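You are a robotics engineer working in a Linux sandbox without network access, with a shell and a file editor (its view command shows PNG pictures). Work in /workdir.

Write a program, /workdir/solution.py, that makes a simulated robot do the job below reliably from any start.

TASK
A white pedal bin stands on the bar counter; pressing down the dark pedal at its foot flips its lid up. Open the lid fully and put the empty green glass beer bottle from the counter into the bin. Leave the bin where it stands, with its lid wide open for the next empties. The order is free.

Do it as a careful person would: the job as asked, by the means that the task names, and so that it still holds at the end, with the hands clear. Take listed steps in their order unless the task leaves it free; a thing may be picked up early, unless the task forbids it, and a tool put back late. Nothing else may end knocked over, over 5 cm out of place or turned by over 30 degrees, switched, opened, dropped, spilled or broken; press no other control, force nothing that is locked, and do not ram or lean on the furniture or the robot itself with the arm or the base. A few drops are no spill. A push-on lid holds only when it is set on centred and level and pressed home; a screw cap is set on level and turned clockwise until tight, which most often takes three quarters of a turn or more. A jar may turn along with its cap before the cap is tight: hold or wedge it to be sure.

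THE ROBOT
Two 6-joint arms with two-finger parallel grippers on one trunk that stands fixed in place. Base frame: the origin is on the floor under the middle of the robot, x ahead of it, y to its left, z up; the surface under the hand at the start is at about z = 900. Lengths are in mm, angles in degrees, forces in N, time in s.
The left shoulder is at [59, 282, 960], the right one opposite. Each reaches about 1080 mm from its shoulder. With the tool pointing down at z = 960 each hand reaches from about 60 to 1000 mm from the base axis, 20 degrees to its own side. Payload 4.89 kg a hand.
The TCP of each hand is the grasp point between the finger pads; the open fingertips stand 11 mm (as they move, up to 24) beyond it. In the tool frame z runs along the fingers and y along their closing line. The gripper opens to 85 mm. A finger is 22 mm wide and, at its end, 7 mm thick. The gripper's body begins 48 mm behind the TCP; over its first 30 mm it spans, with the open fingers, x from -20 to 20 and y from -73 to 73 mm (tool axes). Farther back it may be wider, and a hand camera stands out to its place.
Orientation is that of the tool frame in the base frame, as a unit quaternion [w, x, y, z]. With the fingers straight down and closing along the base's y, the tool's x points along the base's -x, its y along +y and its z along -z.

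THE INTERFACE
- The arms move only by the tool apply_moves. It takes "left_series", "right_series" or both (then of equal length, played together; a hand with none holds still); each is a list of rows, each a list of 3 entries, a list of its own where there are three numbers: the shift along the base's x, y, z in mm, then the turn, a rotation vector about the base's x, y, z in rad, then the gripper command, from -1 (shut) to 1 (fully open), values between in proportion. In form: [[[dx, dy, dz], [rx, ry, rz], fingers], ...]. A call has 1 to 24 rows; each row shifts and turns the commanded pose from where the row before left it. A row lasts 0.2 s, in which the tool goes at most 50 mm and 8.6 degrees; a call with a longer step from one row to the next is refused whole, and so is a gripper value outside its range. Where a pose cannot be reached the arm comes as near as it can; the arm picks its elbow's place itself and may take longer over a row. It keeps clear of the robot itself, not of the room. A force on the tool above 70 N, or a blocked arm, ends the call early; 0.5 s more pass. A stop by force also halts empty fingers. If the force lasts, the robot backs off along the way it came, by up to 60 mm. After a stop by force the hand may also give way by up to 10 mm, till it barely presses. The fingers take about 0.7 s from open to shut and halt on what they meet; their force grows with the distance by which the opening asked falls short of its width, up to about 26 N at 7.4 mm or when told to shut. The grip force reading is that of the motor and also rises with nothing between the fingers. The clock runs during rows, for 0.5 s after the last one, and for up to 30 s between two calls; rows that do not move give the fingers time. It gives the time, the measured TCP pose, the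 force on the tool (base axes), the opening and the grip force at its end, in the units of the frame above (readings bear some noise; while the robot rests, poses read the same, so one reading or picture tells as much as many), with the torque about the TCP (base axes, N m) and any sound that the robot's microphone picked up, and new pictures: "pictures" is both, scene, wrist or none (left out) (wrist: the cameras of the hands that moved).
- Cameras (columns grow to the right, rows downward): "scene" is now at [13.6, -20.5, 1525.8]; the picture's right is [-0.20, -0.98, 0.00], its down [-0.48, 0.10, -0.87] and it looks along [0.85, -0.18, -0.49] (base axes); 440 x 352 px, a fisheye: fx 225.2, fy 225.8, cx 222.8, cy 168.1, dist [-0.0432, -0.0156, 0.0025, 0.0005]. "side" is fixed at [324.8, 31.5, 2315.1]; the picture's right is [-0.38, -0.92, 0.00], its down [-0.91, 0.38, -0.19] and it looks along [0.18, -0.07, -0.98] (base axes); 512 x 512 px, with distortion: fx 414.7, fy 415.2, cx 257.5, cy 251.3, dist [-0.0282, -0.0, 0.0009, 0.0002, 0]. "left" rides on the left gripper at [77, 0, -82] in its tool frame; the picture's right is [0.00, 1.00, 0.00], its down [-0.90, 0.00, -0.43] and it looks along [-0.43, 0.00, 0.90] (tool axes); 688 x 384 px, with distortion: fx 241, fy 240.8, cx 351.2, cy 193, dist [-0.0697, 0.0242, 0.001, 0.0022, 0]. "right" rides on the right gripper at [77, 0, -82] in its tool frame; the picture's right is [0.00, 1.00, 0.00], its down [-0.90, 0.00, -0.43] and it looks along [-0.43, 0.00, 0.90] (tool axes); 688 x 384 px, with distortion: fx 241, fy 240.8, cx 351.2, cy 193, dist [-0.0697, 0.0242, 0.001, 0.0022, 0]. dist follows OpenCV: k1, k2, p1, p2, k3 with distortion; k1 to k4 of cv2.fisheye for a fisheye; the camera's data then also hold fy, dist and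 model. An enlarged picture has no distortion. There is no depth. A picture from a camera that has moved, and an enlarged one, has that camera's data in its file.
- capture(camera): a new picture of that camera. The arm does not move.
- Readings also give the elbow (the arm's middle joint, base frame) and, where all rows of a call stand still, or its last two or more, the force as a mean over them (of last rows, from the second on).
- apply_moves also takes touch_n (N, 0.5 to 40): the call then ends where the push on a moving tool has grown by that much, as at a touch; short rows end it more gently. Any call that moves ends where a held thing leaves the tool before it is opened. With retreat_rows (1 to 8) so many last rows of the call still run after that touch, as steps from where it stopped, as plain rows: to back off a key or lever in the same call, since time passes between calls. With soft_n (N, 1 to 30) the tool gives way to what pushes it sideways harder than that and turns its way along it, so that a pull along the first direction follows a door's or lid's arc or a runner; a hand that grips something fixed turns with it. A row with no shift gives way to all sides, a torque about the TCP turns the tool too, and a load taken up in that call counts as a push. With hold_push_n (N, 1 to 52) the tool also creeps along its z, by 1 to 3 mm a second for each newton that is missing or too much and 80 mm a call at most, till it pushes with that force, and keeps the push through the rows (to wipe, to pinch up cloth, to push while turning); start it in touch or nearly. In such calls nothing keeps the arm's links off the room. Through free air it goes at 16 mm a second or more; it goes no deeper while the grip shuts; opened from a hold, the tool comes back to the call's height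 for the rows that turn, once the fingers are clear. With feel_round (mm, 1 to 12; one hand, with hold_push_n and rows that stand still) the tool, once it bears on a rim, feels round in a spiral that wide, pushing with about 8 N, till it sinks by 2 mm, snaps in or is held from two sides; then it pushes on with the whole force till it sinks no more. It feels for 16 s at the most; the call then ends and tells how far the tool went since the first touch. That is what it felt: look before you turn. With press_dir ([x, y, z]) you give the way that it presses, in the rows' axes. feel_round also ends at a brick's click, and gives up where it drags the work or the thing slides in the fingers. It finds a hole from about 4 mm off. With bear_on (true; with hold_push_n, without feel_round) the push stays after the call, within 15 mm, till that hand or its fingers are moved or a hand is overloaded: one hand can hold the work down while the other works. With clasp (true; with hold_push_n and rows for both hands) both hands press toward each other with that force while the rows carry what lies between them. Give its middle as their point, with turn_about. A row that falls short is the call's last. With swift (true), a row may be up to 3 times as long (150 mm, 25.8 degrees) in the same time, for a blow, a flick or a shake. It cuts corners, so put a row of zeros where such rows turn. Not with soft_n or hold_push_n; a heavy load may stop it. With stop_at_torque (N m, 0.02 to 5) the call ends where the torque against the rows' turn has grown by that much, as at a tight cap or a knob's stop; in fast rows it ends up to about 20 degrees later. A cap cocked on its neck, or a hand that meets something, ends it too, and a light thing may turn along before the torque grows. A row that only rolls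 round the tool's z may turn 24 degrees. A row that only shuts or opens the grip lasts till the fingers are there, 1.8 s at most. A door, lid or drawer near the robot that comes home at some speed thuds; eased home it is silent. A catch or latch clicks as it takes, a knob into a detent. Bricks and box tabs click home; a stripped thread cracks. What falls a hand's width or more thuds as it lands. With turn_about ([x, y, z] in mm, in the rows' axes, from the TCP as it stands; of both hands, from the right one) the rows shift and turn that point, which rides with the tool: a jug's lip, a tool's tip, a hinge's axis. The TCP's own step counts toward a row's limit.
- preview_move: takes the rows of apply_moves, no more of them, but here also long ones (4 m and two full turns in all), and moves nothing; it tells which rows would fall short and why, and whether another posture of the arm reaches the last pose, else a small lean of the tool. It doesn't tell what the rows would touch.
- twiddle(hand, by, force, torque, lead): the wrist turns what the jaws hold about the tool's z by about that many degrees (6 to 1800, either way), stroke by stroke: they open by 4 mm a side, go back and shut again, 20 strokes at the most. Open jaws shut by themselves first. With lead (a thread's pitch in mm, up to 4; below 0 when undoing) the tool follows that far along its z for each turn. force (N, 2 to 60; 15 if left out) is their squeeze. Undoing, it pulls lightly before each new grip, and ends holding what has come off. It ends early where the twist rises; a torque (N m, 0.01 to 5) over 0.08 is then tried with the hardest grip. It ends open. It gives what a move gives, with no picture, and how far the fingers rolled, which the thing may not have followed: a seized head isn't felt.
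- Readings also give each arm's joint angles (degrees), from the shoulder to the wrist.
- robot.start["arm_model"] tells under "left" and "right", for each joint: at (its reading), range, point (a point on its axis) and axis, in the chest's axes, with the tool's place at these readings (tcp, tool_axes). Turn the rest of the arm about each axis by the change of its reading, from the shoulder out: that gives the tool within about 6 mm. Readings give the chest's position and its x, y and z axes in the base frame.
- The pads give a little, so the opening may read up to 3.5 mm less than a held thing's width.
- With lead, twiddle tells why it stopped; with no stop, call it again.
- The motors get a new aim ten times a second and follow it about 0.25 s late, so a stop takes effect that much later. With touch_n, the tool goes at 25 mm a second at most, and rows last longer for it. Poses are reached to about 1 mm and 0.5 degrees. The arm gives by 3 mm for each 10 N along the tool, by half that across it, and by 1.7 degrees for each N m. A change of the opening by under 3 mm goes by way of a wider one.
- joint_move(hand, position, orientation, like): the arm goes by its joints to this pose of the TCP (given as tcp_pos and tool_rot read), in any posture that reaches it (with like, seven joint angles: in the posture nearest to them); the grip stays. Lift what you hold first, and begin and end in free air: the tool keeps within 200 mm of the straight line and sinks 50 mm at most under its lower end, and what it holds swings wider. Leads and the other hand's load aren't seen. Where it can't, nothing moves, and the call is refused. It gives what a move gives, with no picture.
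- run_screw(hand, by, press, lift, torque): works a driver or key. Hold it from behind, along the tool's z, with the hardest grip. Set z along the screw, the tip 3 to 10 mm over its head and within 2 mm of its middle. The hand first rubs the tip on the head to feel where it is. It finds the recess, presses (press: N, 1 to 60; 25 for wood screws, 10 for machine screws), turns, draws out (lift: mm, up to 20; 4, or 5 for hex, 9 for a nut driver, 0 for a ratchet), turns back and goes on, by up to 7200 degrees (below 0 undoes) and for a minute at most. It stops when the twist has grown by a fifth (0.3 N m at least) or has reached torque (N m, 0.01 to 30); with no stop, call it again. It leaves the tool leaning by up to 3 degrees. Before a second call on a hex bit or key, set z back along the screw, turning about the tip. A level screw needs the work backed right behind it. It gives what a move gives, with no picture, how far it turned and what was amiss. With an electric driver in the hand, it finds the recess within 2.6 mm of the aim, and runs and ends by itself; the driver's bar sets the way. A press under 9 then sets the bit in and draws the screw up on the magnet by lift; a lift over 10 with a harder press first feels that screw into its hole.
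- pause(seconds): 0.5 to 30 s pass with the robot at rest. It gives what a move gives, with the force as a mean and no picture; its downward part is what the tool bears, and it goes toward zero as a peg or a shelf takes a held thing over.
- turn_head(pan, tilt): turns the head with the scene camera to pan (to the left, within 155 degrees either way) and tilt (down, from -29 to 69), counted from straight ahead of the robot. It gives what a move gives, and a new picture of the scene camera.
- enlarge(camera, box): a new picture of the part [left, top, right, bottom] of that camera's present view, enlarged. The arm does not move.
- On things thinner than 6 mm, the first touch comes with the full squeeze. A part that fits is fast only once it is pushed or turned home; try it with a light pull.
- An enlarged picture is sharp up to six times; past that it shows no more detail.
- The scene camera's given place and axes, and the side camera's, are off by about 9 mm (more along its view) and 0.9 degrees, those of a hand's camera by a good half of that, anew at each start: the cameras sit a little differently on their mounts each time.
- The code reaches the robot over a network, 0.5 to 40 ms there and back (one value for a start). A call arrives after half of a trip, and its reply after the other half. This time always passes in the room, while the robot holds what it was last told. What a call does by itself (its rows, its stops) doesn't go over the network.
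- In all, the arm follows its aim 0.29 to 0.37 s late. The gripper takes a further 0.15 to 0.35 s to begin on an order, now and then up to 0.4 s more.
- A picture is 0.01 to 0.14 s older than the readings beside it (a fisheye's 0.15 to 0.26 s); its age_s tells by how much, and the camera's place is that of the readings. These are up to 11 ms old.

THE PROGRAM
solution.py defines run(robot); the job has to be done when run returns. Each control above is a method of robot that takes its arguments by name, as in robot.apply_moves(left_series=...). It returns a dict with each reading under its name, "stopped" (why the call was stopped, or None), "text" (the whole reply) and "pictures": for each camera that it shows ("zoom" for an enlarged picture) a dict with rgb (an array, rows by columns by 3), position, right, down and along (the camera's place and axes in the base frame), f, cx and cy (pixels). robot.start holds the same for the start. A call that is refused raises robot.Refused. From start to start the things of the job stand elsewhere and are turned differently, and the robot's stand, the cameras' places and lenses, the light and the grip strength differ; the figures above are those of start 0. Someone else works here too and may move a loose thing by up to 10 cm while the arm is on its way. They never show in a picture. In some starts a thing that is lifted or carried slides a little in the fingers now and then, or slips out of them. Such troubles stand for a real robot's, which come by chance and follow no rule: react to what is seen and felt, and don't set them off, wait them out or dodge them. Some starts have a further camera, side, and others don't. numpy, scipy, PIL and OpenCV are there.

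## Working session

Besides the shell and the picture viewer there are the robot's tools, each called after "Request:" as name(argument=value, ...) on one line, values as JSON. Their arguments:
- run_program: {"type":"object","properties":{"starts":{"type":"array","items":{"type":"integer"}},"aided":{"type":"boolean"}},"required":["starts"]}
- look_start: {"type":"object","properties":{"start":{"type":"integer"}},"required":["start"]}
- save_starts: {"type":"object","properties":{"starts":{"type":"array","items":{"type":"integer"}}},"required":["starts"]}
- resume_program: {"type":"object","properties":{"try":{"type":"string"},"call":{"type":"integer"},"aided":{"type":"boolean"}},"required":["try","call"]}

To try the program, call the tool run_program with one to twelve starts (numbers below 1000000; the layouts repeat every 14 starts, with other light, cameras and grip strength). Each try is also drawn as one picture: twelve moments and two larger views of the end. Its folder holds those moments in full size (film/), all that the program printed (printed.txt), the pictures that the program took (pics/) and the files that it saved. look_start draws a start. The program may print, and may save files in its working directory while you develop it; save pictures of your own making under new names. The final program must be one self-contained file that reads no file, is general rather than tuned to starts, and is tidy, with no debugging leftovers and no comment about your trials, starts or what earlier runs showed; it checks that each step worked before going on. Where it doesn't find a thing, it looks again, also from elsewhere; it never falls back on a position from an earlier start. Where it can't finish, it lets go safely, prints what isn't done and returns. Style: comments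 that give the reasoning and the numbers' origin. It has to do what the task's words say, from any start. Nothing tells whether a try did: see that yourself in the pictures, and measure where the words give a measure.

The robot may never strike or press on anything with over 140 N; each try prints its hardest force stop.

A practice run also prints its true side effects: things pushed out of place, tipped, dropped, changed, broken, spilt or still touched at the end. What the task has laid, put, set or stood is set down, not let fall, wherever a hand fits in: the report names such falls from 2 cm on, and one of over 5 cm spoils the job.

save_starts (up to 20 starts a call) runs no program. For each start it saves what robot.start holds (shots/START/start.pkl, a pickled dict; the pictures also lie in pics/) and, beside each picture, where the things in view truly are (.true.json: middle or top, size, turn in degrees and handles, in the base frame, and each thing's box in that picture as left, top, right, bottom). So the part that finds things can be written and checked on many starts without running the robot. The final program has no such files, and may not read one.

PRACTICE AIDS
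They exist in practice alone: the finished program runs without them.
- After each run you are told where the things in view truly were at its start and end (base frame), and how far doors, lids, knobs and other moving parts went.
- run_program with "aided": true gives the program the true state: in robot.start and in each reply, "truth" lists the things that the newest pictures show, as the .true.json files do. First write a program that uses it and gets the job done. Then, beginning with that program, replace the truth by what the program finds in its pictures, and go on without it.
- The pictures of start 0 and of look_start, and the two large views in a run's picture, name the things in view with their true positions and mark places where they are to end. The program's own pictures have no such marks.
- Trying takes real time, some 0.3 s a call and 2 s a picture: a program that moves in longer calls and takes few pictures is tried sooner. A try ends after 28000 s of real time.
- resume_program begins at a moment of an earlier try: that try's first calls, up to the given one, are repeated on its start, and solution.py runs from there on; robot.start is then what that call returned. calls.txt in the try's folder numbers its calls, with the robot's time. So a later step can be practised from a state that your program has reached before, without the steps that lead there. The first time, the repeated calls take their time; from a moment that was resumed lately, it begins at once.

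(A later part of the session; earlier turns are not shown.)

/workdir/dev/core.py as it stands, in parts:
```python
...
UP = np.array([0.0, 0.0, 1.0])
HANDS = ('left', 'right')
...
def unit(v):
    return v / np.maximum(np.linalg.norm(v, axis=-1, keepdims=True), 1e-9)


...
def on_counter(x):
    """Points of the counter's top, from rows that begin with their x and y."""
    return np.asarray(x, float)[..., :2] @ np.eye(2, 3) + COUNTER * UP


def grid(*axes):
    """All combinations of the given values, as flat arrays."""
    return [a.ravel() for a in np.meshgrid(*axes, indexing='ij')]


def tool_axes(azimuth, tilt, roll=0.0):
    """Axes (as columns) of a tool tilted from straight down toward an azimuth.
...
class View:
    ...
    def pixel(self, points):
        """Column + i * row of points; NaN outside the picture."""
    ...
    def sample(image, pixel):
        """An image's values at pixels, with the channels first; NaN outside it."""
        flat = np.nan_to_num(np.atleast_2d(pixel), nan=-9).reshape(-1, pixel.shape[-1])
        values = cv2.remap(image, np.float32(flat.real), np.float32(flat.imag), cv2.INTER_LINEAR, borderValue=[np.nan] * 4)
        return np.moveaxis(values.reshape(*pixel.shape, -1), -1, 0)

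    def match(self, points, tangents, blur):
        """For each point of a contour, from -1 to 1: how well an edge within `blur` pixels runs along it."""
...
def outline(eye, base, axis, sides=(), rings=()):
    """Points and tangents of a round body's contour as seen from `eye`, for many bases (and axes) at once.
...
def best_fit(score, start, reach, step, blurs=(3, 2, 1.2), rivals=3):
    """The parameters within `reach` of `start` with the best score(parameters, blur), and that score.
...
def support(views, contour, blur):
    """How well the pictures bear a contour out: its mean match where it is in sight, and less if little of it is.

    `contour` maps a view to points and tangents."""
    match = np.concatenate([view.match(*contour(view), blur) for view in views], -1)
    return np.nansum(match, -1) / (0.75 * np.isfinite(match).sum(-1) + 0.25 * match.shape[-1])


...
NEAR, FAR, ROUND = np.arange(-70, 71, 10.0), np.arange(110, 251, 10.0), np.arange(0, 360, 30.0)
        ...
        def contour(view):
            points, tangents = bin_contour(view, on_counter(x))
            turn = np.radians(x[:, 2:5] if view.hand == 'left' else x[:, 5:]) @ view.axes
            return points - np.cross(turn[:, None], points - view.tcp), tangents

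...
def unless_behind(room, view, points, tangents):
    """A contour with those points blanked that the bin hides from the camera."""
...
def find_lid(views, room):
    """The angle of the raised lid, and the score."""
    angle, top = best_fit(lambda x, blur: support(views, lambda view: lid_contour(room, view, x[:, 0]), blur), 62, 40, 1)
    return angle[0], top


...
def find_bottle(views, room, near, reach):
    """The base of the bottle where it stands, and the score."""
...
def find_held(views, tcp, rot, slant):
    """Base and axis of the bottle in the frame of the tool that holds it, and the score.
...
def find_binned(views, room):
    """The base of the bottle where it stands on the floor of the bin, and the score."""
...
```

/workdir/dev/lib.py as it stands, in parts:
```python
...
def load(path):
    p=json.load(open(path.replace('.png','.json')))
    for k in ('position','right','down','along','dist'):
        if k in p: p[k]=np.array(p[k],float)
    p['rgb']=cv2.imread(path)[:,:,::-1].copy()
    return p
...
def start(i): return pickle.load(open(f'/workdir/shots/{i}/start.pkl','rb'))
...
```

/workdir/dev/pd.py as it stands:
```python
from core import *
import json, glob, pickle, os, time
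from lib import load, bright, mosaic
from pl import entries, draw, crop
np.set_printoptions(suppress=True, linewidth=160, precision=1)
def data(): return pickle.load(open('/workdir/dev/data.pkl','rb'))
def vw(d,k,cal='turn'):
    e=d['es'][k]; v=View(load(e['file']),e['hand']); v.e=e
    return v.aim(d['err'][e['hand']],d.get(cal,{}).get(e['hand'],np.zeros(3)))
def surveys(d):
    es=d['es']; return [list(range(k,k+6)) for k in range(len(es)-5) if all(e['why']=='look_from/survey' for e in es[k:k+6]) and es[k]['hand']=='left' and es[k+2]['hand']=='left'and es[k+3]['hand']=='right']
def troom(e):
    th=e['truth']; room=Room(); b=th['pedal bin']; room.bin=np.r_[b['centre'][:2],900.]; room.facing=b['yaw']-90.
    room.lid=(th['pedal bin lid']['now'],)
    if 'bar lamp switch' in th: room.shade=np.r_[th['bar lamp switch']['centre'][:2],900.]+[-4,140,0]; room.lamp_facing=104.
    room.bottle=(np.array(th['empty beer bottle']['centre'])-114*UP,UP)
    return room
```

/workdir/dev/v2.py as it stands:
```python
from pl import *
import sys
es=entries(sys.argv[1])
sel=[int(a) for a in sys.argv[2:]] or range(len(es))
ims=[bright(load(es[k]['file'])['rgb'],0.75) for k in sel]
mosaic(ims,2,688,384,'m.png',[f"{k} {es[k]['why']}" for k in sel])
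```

```bash
cd /workdir/dev; cat > p9.py <<'E'
from pd import *
import sys
D=data()
for name,d in list(D.items())[int(sys.argv[1])::2]:
    es=d['es']; out=name[9:]+': '
    for s in surveys(d)[1:]:
        tr=troom(es[s[-1]])
        if tr.lid[0]<5: continue
        vs=[vw(d,k) for k in s]
        out+='lid L %.0f %.2f R %.0f %.2f '%(*find_lid(vs[:3],tr),*find_lid(vs[3:],tr)); break
    ks=[k for k,e in enumerate(es) if e['why'] in('pick/run','put/run')]
    for k in ks:
        e=es[k]; tcp,rot=e['pose']; b=e['truth']['empty beer bottle']; c=np.array(b['centre'])
        if np.linalg.norm(c-tcp)>230: continue
        v=vw(d,k); tr=troom(e)
        if e['held'] is not None:
            base,axis=e['held']; slant=np.degrees(np.arctan2(-axis[0],-axis[2]))
            (b2,a2),top,x=find_held([v],tcp,rot,slant)
            out+=f"\n   held x {x-[202,slant,0]} err {(c-tcp)@rot-b2-114*a2} {top:.2f} w{e['width']}"
        elif c[2]<1020:
            p,sb=find_bottle([v],tr,tr.bottle[0],100); out+=f"| near {(p-tr.bottle[0])[:2]} {sb:.2f} "
        else:
            p,sb=find_binned([v],tr); out+=f" | let go {(p-tr.bottle[0])[:2]} {sb:.2f} "
    print(out,flush=True)
E
export OMP_NUM_THREADS=1 OPENBLAS_NUM_THREADS=1; (python3 p9.py 0 > o1.txt 2>&1 & python3 p9.py 1 > o2.txt 2>&1; wait); cat o1.txt o2.txt; python3 v2.py 023_start26 22 24 26 28
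```

```text
0: lid L 94 0.51 R 94 0.21 | near [-0.4  0.4] 0.61 | near [-0.3  0.8] 0.55 
   held x [10.8  0.9  1.8] err [ 1.7 -1.4 -3.3] 0.68 w27.2
   held x [ 36.3 -11.    6.7] err [41.9 -1.9  6.3] 0.57 w25.8 | let go [-1.2  0.3] 0.61 
5: lid L 93 0.44 R 97 0.24 | near [ 0.5 -2.3] 0.77 | near [ 0.5 -0.6] 0.66 
   held x [17.6  3.9  1.2] err [  1.6   1.3 -11.7] 0.57 w26.6
   held x [27.5  4.8  0.7] err [  2.4   3.4 -15.3] 0.63 w26.0 | let go [-0.9 -0.4] 0.60 
1: lid L 95 0.62 R 93 0.37 
8: lid L 95 0.59 R 93 0.44 | near [ 0.1 -0.3] 0.66 | near [-0.7  0. ] 0.58 
   held x [ 23.5 -10.9   6.8] err [30.1  1.6  3.1] 0.70 w27.1
   held x [28.3 -3.5 -0.3] err [  2.5   2.4 -13.7] 0.68 w25.4 | let go [-0.7 -0.2] 0.64 
18: lid L 94 0.64 R 95 0.45 | near [0.3 0.3] 0.57 | near [-1.2 -0.5] 0.63 
   held x [27.2 -7.6  3.4] err [23.   0.8 -2.6] 0.67 w26.0
   held x [26.6  1.5  1.7] err [ 2.8  0.1 -5.6] 0.69 w25.4
21: lid L 94 0.73 R 95 0.59 | near [-0.3 -0.4] 0.56 | near [-3.3 -2.6] 0.37 
   held x [22.7 -1.4 -0.6] err [ 3.4  0.7 -0.7] 0.41 w26.7
   held x [27.4  3.7 13.3] err [ 6.   0.6 -6.1] 0.58 w26.2
24: lid L 94 0.63 R 95 0.44 | near [ 1.5 -2.9] 0.60 | near [0.3 0.6] 0.55 
   held x [0.6 0.3 3.2] err [ 1.2 -0.5 -0.5] 0.58 w27.5
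   held x [-0.8  0.1  1.6] err [-0.8 -0.8  0.8] 0.69 w27.5 | let go [ 0.2 -0.4] 0.68 
26: lid L 94 0.53 R 95 0.46 | near [-1.  -0.3] 0.60 | near [-0.1  0.2] 0.63 
   held x [22.1 -1.9 -2.8] err [2.6 0.8 1.5] 0.60 w26.0
   held x [27.3 -5.3 -1. ] err [6.  3.8 1.5] 0.49 w24.7
3: lid L 93 0.51 R 93 0.45 | near [1.7 0. ] 0.80 | near [3.6 0.7] 0.64 
   held x [ 4.4 -2.1  0.6] err [4.6 0.7 1.3] 0.63 w27.1
   held x [ 2.3 -4.  -2.7] err [4.1 1.9 4.4] 0.54 w26.5 | let go [0.9 0.3] 0.69 
0: lid L 93 0.51 R 97 0.19 | near [-0.9 -0. ] 0.60 | near [-0.6  0.7] 0.56 
11: 
15: lid L 95 0.50 R 94 0.39 | near [-2.4 -0.5] 0.71 | near [39.1 -8.8] 0.50 
   held x [25.4 -6.8  6.4] err [30.   0.3 -9.4] 0.56 w28.8
   held x [ 7.  -5.4  6.7] err [16.3  0.2  3.4] 0.67 w28.8 | let go [-2.1  1.3] 0.57 
20: lid L 95 0.63 R 95 0.45 | near [-0.7 -0.4] 0.70 | near [-0.9  0.2] 0.62 | near [-0.4 -0.4] 0.66 | near [0.5 0.5] 0.48 
   held x [2.1 1.4 4.2] err [ 2.6 -0.4 -1.5] 0.53 w27.9
   held x [30.6 -3.1 -1.5] err [5.2 1.6 1. ] 0.65 w24.1
23: lid L 94 0.66 R 94 0.43 | near [-0.4 -0.6] 0.56 | near [-0.5 -0.6] 0.63 
   held x [3.8 0.7 4.8] err [ 3.1  0.6 -1.6] 0.63 w28.6
   held x [-2.7 -1.1 -1.1] err [-0.9  0.2  3.5] 0.57 w28.6 | let go [-0.2 -0.5] 0.65 
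25: lid L 92 0.50 R 94 0.36 | near [-0.4  0.7] 0.63 | near [-0.7 -1.4] 0.58 
   held x [17.2 -1.8  5.4] err [17.2  0.2 -9.7] 0.58 w27.2
   held x [10.6  6.5  5.2] err [  4.2   0.4 -10.2] 0.75 w27.2 | let go [-0.4 -1.7] 0.61 
```

View /workdir/dev/m.png

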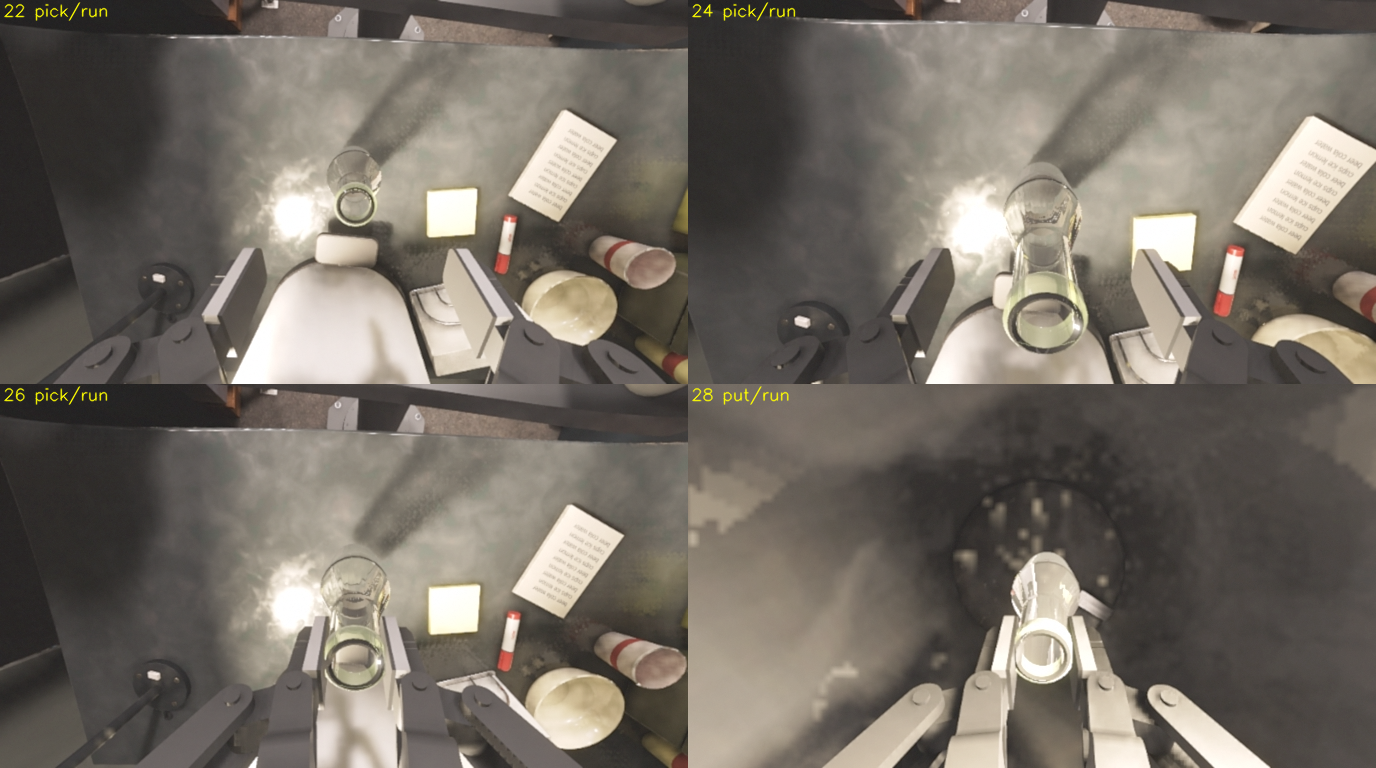

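```bash
cd /workdir/dev; cat > p10.py <<'E'
from pd import *
from scipy.ndimage import maximum_filter
D=data()
H=np.arange(195,236,.5); R=np.arange(5,20,.25); h,rr=grid(H,R)
acc={k:[] for k in ('near','far','flank')}
for name,d in D.items():
    for k,e in enumerate(d['es']):
        c=np.array(e['truth']['empty beer bottle']['centre'])
        if e['why']!='pick/run' or e['held'] is not None or np.linalg.norm(c-e['pose'][0])>200: continue
        v=vw(d,k); b=c-114*UP
        near=unit((v.eye-b)*[1,1,0]); aside=np.cross(UP,near)
        for key,ang in(('near',np.arange(-60,61,15.)),('far',np.arange(120,241,15.)),('flank',np.arange(0,360,15.))):
            c,s=np.cos(np.radians(ang))[:,None],np.sin(np.radians(ang))[:,None]
            p=b+h[:,None,None]*UP+rr[:,None,None]*(c*near+s*aside)
            acc[key].append(np.nan_to_num(v.match(p,c*aside-s*near,0.6)).mean(-1))
ims=[]
for k,a in acc.items():
    m=np.mean(a,0).reshape(len(H),len(R))
    im=cv2.applyColorMap(np.clip(m[::-1]/0.45*255,0,255).astype(np.uint8),cv2.COLORMAP_INFERNO); ims.append(cv2.resize(im,None,fx=4,fy=5,interpolation=cv2.INTER_NEAREST))
    pk=np.argwhere((m==maximum_filter(m,7))&(m>0.17))
    print(k,len(a),[(float(H[i]),float(R[j]),round(float(m[i,j]),2)) for i,j in pk])
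cv2.imwrite('m.png',np.hstack(ims))
E
python3 p10.py
cat > p11.py <<'E'
from pd import *
import core,sys
D=data(); C=[]
for name,d in D.items():
    for k,e in enumerate(d['es']):
        if e['held'] is not None and e['why'] in('pick/run','put/run'): C.append((name,vw(d,k),vw(d,k+1),e))
def test(contour,blurs,both=False,third=6,show=False):
    E=[];T=[]
    for name,v,o,e in C:
        tcp,rot=e['pose']; c=np.array(e['truth']['empty beer bottle']['centre']); axis=e['held'][1]; slant=np.degrees(np.arctan2(-axis[0],-axis[2]))
        def held(x):
            axis = tool_axes(0, x[..., 1])[..., 2, :]
            return -x[..., :1] * axis + (x[..., 2:] * np.cross([0, 1, 0], axis) if third else 0), axis
        def score(x, blur):
            base, axis = held(x)
            return support([v,o] if both and e['why']=='pick/run' else [v], lambda view: contour(view, tcp + base @ rot.T, axis @ rot.T), blur)
        n=3 if third else 2
        x,top=best_fit(score,np.array((217,slant,0))[:n],(24,16,third)[:n],(2,2,3)[:n],blurs)
        b,a=held(x); err=(c-tcp)@rot-b-114*a; E.append([err@np.cross([0,1,0],a),err@a]); T.append(top)
        if show: print(name,x-np.array([202,slant,0])[:n],np.array(E[-1]),round(top,2))
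    E=np.abs(E); print('side',np.sort(E[:,0])[[len(E)//2,-3,-2,-1]],'along',np.sort(E[:,1])[[len(E)//2,-3,-2,-1]],'score %.2f %.2f'%(min(T),np.mean(T)))
E
```

```text
near 28 [(202.0, 12.5, 0.25), (206.0, 13.0, 0.25), (211.0, 10.25, 0.24), (214.5, 10.25, 0.27), (217.5, 14.0, 0.28), (218.0, 12.5, 0.23), (225.0, 14.5, 0.24), (226.0, 9.25, 0.32), (227.5, 12.75, 0.45), (228.0, 10.5, 0.34)]
far 28 [(203.0, 19.0, 0.19), (205.5, 16.75, 0.2), (206.5, 15.0, 0.22), (206.5, 17.75, 0.2), (209.0, 16.25, 0.2), (210.0, 13.0, 0.21), (214.5, 14.25, 0.26), (216.0, 11.0, 0.25), (226.0, 13.25, 0.47), (227.0, 12.0, 0.46), (227.5, 9.25, 0.41)]
flank 28 [(209.5, 13.25, 0.23), (213.5, 11.75, 0.24), (216.0, 11.25, 0.25), (218.0, 14.0, 0.3), (219.5, 9.25, 0.21), (227.0, 12.0, 0.42)]
```

```bash
cd /workdir/dev; cat > p12.py <<'E'
from p11 import *
R15=np.arange(0,360,15.)
def mk(sides,rings): return lambda view,base,axis: outline(view.eye,base,axis,sides,rings)
S=[((8, 30.5), (120, 30.5), 8), ((126, 29), (170, 15.5), 3), ((176, 14), (214, 13.5), 4)]
A=mk(S,[(6,30.5,NEAR[1::3]),(227,12.5,R15),(227.5,9.8,R15),(217,14,NEAR)])
B=mk(S,[(6,30.5,NEAR[1::2]),(124,30,NEAR[1::2]),(227,12.5,R15),(227.5,9.8,R15),(217,14,NEAR)])
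Cc=mk(S,[(6,30.5,NEAR[1::3]),(227,12.5,R15),(217,14,NEAR)])
for n,c in (('old',bottle_contour),('A',A),('B',B),('C',Cc)):
    for kw in (dict(),dict(third=0),dict(both=True),dict(both=True,third=0)):
        print(n,kw,end=' '); test(c,(2,1.2,0.8),**kw)
E
python3 p12.py
```

```text
old {} side [ 4.1 18.5 30.5 42.2] along [ 9.3 25.  25.9 29.7] score 0.32 0.48
old {'third': 0} side [ 3.1 10.2 10.2 15. ] along [ 2.6  8.3 27.9 30.6] score 0.32 0.45
old {'both': True} side [ 2.2  9.  13.7 42.2] along [ 3.8 22.4 25.  29.7] score 0.24 0.42
old {'both': True, 'third': 0} side [ 1.4 10.1 10.2 15. ] along [ 2.5  8.3 27.9 30.6] score 0.24 0.39
A {} side [ 5.9 27.  34.1 44.1] along [ 2.7 10.2 10.9 13.5] score 0.30 0.51
A {'third': 0} side [ 3.2  9.4 15.8 30.2] along [ 2.9  7.1  7.2 10.3] score 0.29 0.46
A {'both': True} side [ 4.  24.8 30.2 44.1] along [ 2.7 10.2 12.8 13.5] score 0.25 0.43
A {'both': True, 'third': 0} side [ 2.9  9.4  9.4 15.8] along [ 1.4  7.1 10.3 13.5] score 0.25 0.39
B {} side [ 2.8 25.5 33.1 34.7] along [2.4 7.4 9.2 9.3] score 0.28 0.49
B {'third': 0} side [ 2.   8.1 10.4 30.3] along [ 2.7  7.4  7.8 13.8] score 0.28 0.44
B {'both': True} side [ 1.6 10.3 23.  23.4] along [ 2.4  6.3  7.2 10.1] score 0.24 0.42
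B {'both': True, 'third': 0} side [ 1.7  7.7  8.1 10.4] along [ 2.1  7.8 13.5 13.8] score 0.23 0.38
C {} side [ 3.6 26.9 30.4 41.8] along [ 5.3 18.3 30.1 31.8] score 0.33 0.52
C {'third': 0} side [ 4.1 10.1 17.1 43.8] along [ 2.7 14.1 22.7 32.1] score 0.33 0.46
C {'both': True} side [ 1.8  9.1  9.9 41.8] along [ 3.2 15.9 18.3 31.8] score 0.25 0.44
C {'both': True, 'third': 0} side [ 1.8  8.7 10.1 17.1] along [ 2.5 14.  14.1 22.7] score 0.25 0.40
```

```bash
cd /workdir/dev; cat > p13.py <<'E'
from pd import *
import sys
D=data()
S=[((8, 30.5), (120, 30.5), 8), ((126, 29), (170, 15.5), 3), ((176, 14), (214, 13.5), 4)]
def B(view,base,axis): return outline(view.eye,base,axis,S,[(6,30.5,NEAR[1::3]),(227,12.5,ROUND),(227.5,9.8,ROUND),(218,14.3,NEAR[1::2])])
def green(v):
    if not hasattr(v,'green'):
        r,g,b=np.moveaxis(cv2.GaussianBlur(np.log(v.rgb+25),(0,0),0.8),-1,0); v.green=g-0.35*r-0.65*b
    return v.green
def tint(views,room,base):
    out=[]
    for v in views:
        ring,around=(v.sample(green(v),v.pixel(unless_behind(room,v,*outline(v.eye,base,UP,rings=[(223,r,ROUND)]))[0]))[0] for r in(12.5,23))
        out.append(np.clip((ring-around)/0.06,-1,1))
    m=np.concatenate(out,-1); return np.nansum(m,-1)/(0.75*np.isfinite(m).sum(-1)+0.25*m.shape[-1])
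def find(views,room,near,reach,con,w,avoid=None):
    def score(place,blur):
        s=support(views,lambda view:unless_behind(room,view,*con(view,on_counter(place),UP)),blur)
        if w: s=(1-w)*s+w*tint(views,room,on_counter(place))
        return s if avoid is None else np.where(np.linalg.norm(place-avoid[:2],axis=1)<60,-1,s)
    p,top=best_fit(score,near[:2],(reach,reach),(6,6),(2,1.5,1.2),rivals=5); return np.linalg.norm(p-room.bottle[0][:2]),top
if __name__=='__main__':
  for name,d in list(D.items())[int(sys.argv[1])::2]:
    vs=[vw(d,k) for k in surveys(d)[0]]; tr=troom(vs[-1].e); out=name[9:]
    ks=[k for k,e in enumerate(d['es']) if e['why']=='look_at/run' and troom(e).lid[0]>5 and troom(e).bottle[0][2]<903][:1]
    for con,w in((bottle_contour,0),(B,0),(B,.3)):
        out+=' | %.0f %.2f'%find(vs,tr,tr.bottle[0],20,con,w)+' fp %.2f'%find(vs,tr,np.array([550,-50]),450,con,w,tr.bottle[0])[1]
        for k in ks:
            v=vw(d,k); t2=troom(v.e); out+=' close %.0f %.2f'%find([v],t2,t2.bottle[0],20,con,w)+' fp %.2f'%find([v],t2,t2.bottle[0],200,con,w,t2.bottle[0])[1]
    print(out,flush=True)
E
export OMP_NUM_THREADS=1 OPENBLAS_NUM_THREADS=1; (python3 p13.py 0 > o1.txt 2>&1 & python3 p13.py 1 > o2.txt 2>&1; wait); cat o1.txt o2.txt
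```

```text
0 | 2 0.26 fp 0.21 close 2 0.46 fp 0.30 | 2 0.26 fp 0.15 close 2 0.53 fp 0.28 | 2 0.35 fp 0.13 close 1 0.65 fp 0.34
5 | 1 0.50 fp 0.22 close 1 0.39 fp 0.26 | 1 0.47 fp 0.20 close 1 0.45 fp 0.23 | 1 0.61 fp 0.17 close 1 0.53 fp 0.33
1 | 1 0.36 fp 0.21 close 1 0.72 fp 0.34 | 1 0.34 fp 0.20 close 1 0.75 fp 0.32 | 1 0.48 fp 0.16 close 1 0.83 fp 0.33
8 | 2 0.53 fp 0.23 close 0 0.49 fp 0.35 | 2 0.48 fp 0.22 close 2 0.49 fp 0.34 | 1 0.53 fp 0.17 close 1 0.55 fp 0.26
18 | 1 0.45 fp 0.28 close 2 0.49 fp 0.39 | 1 0.40 fp 0.27 close 1 0.53 fp 0.37 | 1 0.47 fp 0.21 close 1 0.51 fp 0.32
21 | 0 0.44 fp 0.20 close 1 0.63 fp 0.33 | 1 0.43 fp 0.20 close 1 0.69 fp 0.32 | 1 0.46 fp 0.14 close 1 0.78 fp 0.28
24 | 1 0.59 fp 0.22 close 2 0.50 fp 0.33 | 1 0.56 fp 0.21 close 1 0.51 fp 0.29 | 1 0.63 fp 0.14 close 1 0.62 fp 0.25
26 | 2 0.43 fp 0.20 close 1 0.46 fp 0.25 | 1 0.39 fp 0.16 close 2 0.47 fp 0.31 | 1 0.53 fp 0.14 close 2 0.56 fp 0.34
3 | 1 0.44 fp 0.19 close 1 0.75 fp 0.41 | 1 0.42 fp 0.15 close 1 0.73 fp 0.38 | 1 0.49 fp 0.14 close 1 0.70 fp 0.30
0 | 3 0.27 fp 0.18 close 1 0.53 fp 0.33 | 3 0.26 fp 0.15 close 1 0.58 fp 0.29 | 2 0.35 fp 0.12 close 1 0.70 fp 0.25
11 | 1 0.49 fp 0.18 | 1 0.46 fp 0.15 | 1 0.54 fp 0.14
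15 | 0 0.39 fp 0.26 close 1 0.74 fp 0.41 | 1 0.37 fp 0.26 close 1 0.76 fp 0.29 | 1 0.53 fp 0.23 close 1 0.83 fp 0.33
20 | 2 0.53 fp 0.16 close 3 0.50 fp 0.26 | 1 0.49 fp 0.16 close 1 0.54 fp 0.25 | 1 0.58 fp 0.14 close 1 0.59 fp 0.26
23 | 2 0.47 fp 0.16 close 5 0.41 fp 0.22 | 2 0.42 fp 0.15 close 4 0.40 fp 0.26 | 1 0.51 fp 0.16 close 2 0.49 fp 0.27
25 | 1 0.49 fp 0.20 close 3 0.65 fp 0.41 | 1 0.47 fp 0.17 close 1 0.70 fp 0.38 | 1 0.56 fp 0.15 close 2 0.77 fp 0.39
```

```bash
cd /workdir/dev; ls parts; cat t_mock.py t_plan.py | head -120; grep -h "^pedal" ../runs/023_start{15,25,18}/printed.txt; tail -12 ../runs/023_start15/printed.txt | cut -c1-150
```

```text
10_const.py
20_arm.py
30_room.py
40_plan.py
50_view.py
55_find.py
60_body.py
70_job.py
import core, sys, time
from core import *
from t_plan import true_room, truth, desc
np.set_printoptions(suppress=True)
class Mock(Job):
    def __init__(s, room):
        class R: start={}
        super().__init__(R); s.room=room; s.p={h:(np.array([513,282,1380.])*MIRROR[h],tool_axes(0,0)) for h in HANDS}; s.log=[]
    def pose(s,h): return s.p[h]
    def joints(s,h): return joints_for(h,*s.p[h])
    def width(s,h): return 27 if s.held[h] is not None else s.opening[h]
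    def fingers(s,h,o): s.opening[h]=o
    def picture(s,h): return None
    def trace(s,h,pos,rot,pace,touch_n=None): s.p[h]=(pos[-1],rot[-1]); return False
    def see_room(s,v): pass
    def check_bin(s,v): pass
def myroute(arm,a,b,known,rng,_r=route):
    t=time.time(); p=_r(arm,a,b,known,rng)
    if p is None: print('    route FAIL',arm.hand,round(time.time()-t,1))
    else:
        d=resample(p,8); c=arm.clearance(d[8:-4]).min() if len(d)>14 else 99
        if c<22 or time.time()-t>3 or arm.held is not None: print(f'    route {arm.hand} len {len(d)*8} clear {c:.0f} strain {arm.strain(d).max():.2f} {time.time()-t:.1f}s')
    return p
core.route=myroute
if __name__=='__main__':
  for i in map(int,sys.argv[1:]):
    room=true_room(truth(i)); j=Mock(room); print('layout',i); t=time.time()
    try:
        j.survey()
        def push(sh): print('  shift',sh[:2],[round(p[0][0]) if p else 0 for p in (push_poses(j.arm(h,opening=0),sh,j.rng) for h in HANDS)]); room.bin=room.bin+sh; j.bin_moved=j.bin_moved+sh
        if room.to_lamp(room.lid_edge(*SWING)).min() < 2: push(shift_near(room, np.zeros(3), SWING, 5))
        presser,tcp,rot=j.plan_opening(); pusher=OTHER[presser]; print('  open',presser,desc(rot))
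        room.lid=(94,)
        sh=j.shift_for_hand()
        if sh is not None: push(sh)
        h,rot=j.plan_pick(); neck=room.bottle[0]+NECK_GRIP*UP
        j.go(h,neck-STAND_OFF*rot[:,2],rot); j.p[h]=(neck+LIFT*UP,rot); j.held[h]=(-NECK_GRIP*rot[2],rot[2]); room.bottle=None
        sc,tcp,rot=place_poses(j.arm(h),j.joints(h),j.rng)[0]; print('  place',round(sc),desc(rot))
        j.go(h,tcp+SET_DOWN*UP,rot); room.bottle=(tcp+rot@j.held[h][0],UP); j.held[h]=None; j.fingers(h,RELEASE); j.retire(h)
        if np.linalg.norm(j.bin_moved)>7: push(shift_near(room, -j.bin_moved, [LID_OPEN], 3)); print('  left',j.bin_moved)
    except Stuck as e: print('  STUCK',e)
    print(f'  {time.time()-t:.0f}s',flush=True)
from core import *
from lib import truth
import time, sys
def true_room(th):
    b=th['pedal bin']; l=th['pedal bin lid']
    room=Room(np.r_[b['centre'][:2],900.],b['yaw']-90.)
    room.shade=np.r_[th['bar lamp switch']['centre'][:2],900.]+[-2,147,0]; room.lamp_facing=103.
    room.bottle=(np.r_[th['empty beer bottle']['centre'][:2],900.],UP)
    n=th['paper napkins']; h=heading(n['yaw']); c=np.array(n['centre'])
    room.clutter=lambda p: np.minimum(to_block(np.abs((p-c)@h)-78,np.abs((p-c)@np.cross(UP,h))-30,p[...,2]-1030),to_block(c[1]+110-p[...,1],p[...,2]-1000,300-p[...,0]))
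    return room
def park(hand): return joints_for(hand,np.array([330,400,1380.])*MIRROR[hand],tool_axes(0,0))
def desc(rot): return f"az{azimuth_of(rot[:,2]):.0f} t{np.degrees(np.arccos(-rot[2,2])):.0f}"
if __name__=='__main__':
  rng=np.random.default_rng(0)
  for i in map(int,sys.argv[1:]):
    room=true_room(truth(i)); print('layout',i,room.bin[:2],round(room.facing))
    for hand in HANDS:
        t=time.time()
        oth=arm_balls(OTHER[hand],park(OTHER[hand]),hand_balls(85))
        pp=pedal_poses(Arm(hand,room,oth,0)); s=f'  {hand}: '
        if pp:
            sc,tcp,rot=pp[0]; s+=f'pedal {sc:.0f} {desc(rot)} '
            lp=lid_poses(Arm(OTHER[hand],room,arm_balls(hand,joints_for(hand,tcp-22*UP,rot),hand_balls(0)),0))
            if lp: s+=f'lid {lp[0][0]:.0f} {lp[0][1]} {desc(lp[0][2])}'
        s+=f' ({time.time()-t:.1f}s)|'
        op=replace(room,lid=(94,))
        for al in (-45,-30,-15,0,15,30,45):
            pk=pick_poses(Arm(hand,op,oth,85),al); car=Arm(hand,replace(op,bottle=None),oth,30,held_at(al)); pl=place_poses(car)
            s+=f' {al}:{pk[0][0] if pk else -1:.0f}/{pl[0][0] if pl else -1:.0f}'
        print(s,flush=True)
pedal [  1.  -0. -31.] [-1.8, -1.1, 14.9]
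pedal [ -1.   0. -25.] [-2.0, 0.3, 15.9]
pedal [  0.   0. -35.] [1.4, 1.2, 15.3]
  held 399.7 [0 0 0] tilt 0 tool 0 0 w 28.8
  held 402.8 [0 1 0] tilt 0 tool 0 0 w 28.8
down True [-0. -1.  0.] -0.1
look right 37
survey 480.7 [ 819. -136.] -269.0 (94.0,) [19. 28.  0.]
push [ -2.6 -36.    0. ] left 22 [834.  11. 985.] [-0.25 -0.73 -0.63]
  MOVED empty beer bottle [828.0, -171.0, 1038.0] [826.0, -202.0, 1038.0] 0 500.8
  MOVED pedal bin [819.0, -136.0, 1072.0] [816.0, -168.0, 1072.0] 0 500.8
   touch 2.8 True [0.0, -0.2, 0.6]
survey 547.2 [ 816. -168.] -269.0 (94.0,) [17. -2.  0.]
STUCK neither hand can reach the side of the bin 547.2
end 547.2 46.05753006
```

```bash
cd /workdir/dev; python3 - <<'E'
from pd import *
import collections
c=collections.Counter()
for f in sorted(glob.glob('/workdir/shots/*/start.pkl')):
    s=pickle.load(open(f,'rb'))
    for h in HANDS:
        p=s['pictures'][h]; w,x,y,z=s[h+'_tool_rot']; R=Rotation.from_quat([x,y,z,w]).as_matrix()
        c[(p.get('model'),p['rgb'].shape,round(p['f']/10)*10,tuple(((p['position']-s[h+'_tcp_pos'])@R).round().astype(int).tolist()),tuple((p['along']@R).round(2).tolist()))]+=1
for k,v in c.items(): print(v,k)
print(len(glob.glob('/workdir/shots/*')))
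for name,d in data().items():
    p=json.load(open(d['es'][0]['file'][:-3]+'json')); print(name[9:],p['f'],p['cx'],p['cy'],p['dist'][0],end=' | ')
E
```

```text
7 ('radial', (384, 688, 3), 240, (76, 0, -81), (-0.43, 0.0, 0.9))
1 ('radial', (384, 688, 3), 240, (78, 1, -81), (-0.43, 0.0, 0.9))
3 ('radial', (384, 688, 3), 240, (76, 0, -82), (-0.43, 0.0, 0.9))
5 ('radial', (384, 688, 3), 240, (77, 1, -81), (-0.43, -0.0, 0.9))
4 ('radial', (384, 688, 3), 240, (77, 0, -81), (-0.43, 0.0, 0.9))
2 ('radial', (384, 688, 3), 240, (77, 1, -82), (-0.43, 0.0, 0.9))
7 ('radial', (384, 688, 3), 240, (78, 0, -81), (-0.43, 0.0, 0.9))
6 ('radial', (384, 688, 3), 240, (77, -1, -81), (-0.43, -0.0, 0.9))
1 ('radial', (384, 688, 3), 240, (77, -2, -81), (-0.43, 0.0, 0.9))
2 ('radial', (384, 688, 3), 240, (77, 0, -82), (-0.43, -0.0, 0.9))
1 ('radial', (384, 688, 3), 240, (76, -1, -81), (-0.43, -0.0, 0.9))
1 ('radial', (384, 688, 3), 240, (76, 1, -81), (-0.43, -0.0, 0.9))
20
0 241.0 351.2 193.0 -0.0697 | 3 241.0 351.2 193.0 -0.0697 | 5 241.0 351.2 193.0 -0.0697 | 0 241.0 351.2 193.0 -0.0697 | 1 241.0 351.2 193.0 -0.0697 | 11 241.0 351.2 193.0 -0.0697 | 8 241.0 351.2 193.0 -0.0697 | 15 241.0 351.2 193.0 -0.0697 | 18 241.0 351.2 193.0 -0.0697 | 20 241.0 351.2 193.0 -0.0697 | 21 241.0 351.2 193.0 -0.0697 | 23 241.0 351.2 193.0 -0.0697 | 24 241.0 351.2 193.0 -0.0697 | 25 241.0 351.2 193.0 -0.0697 | 26 241.0 351.2 193.0 -0.0697 | 
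```

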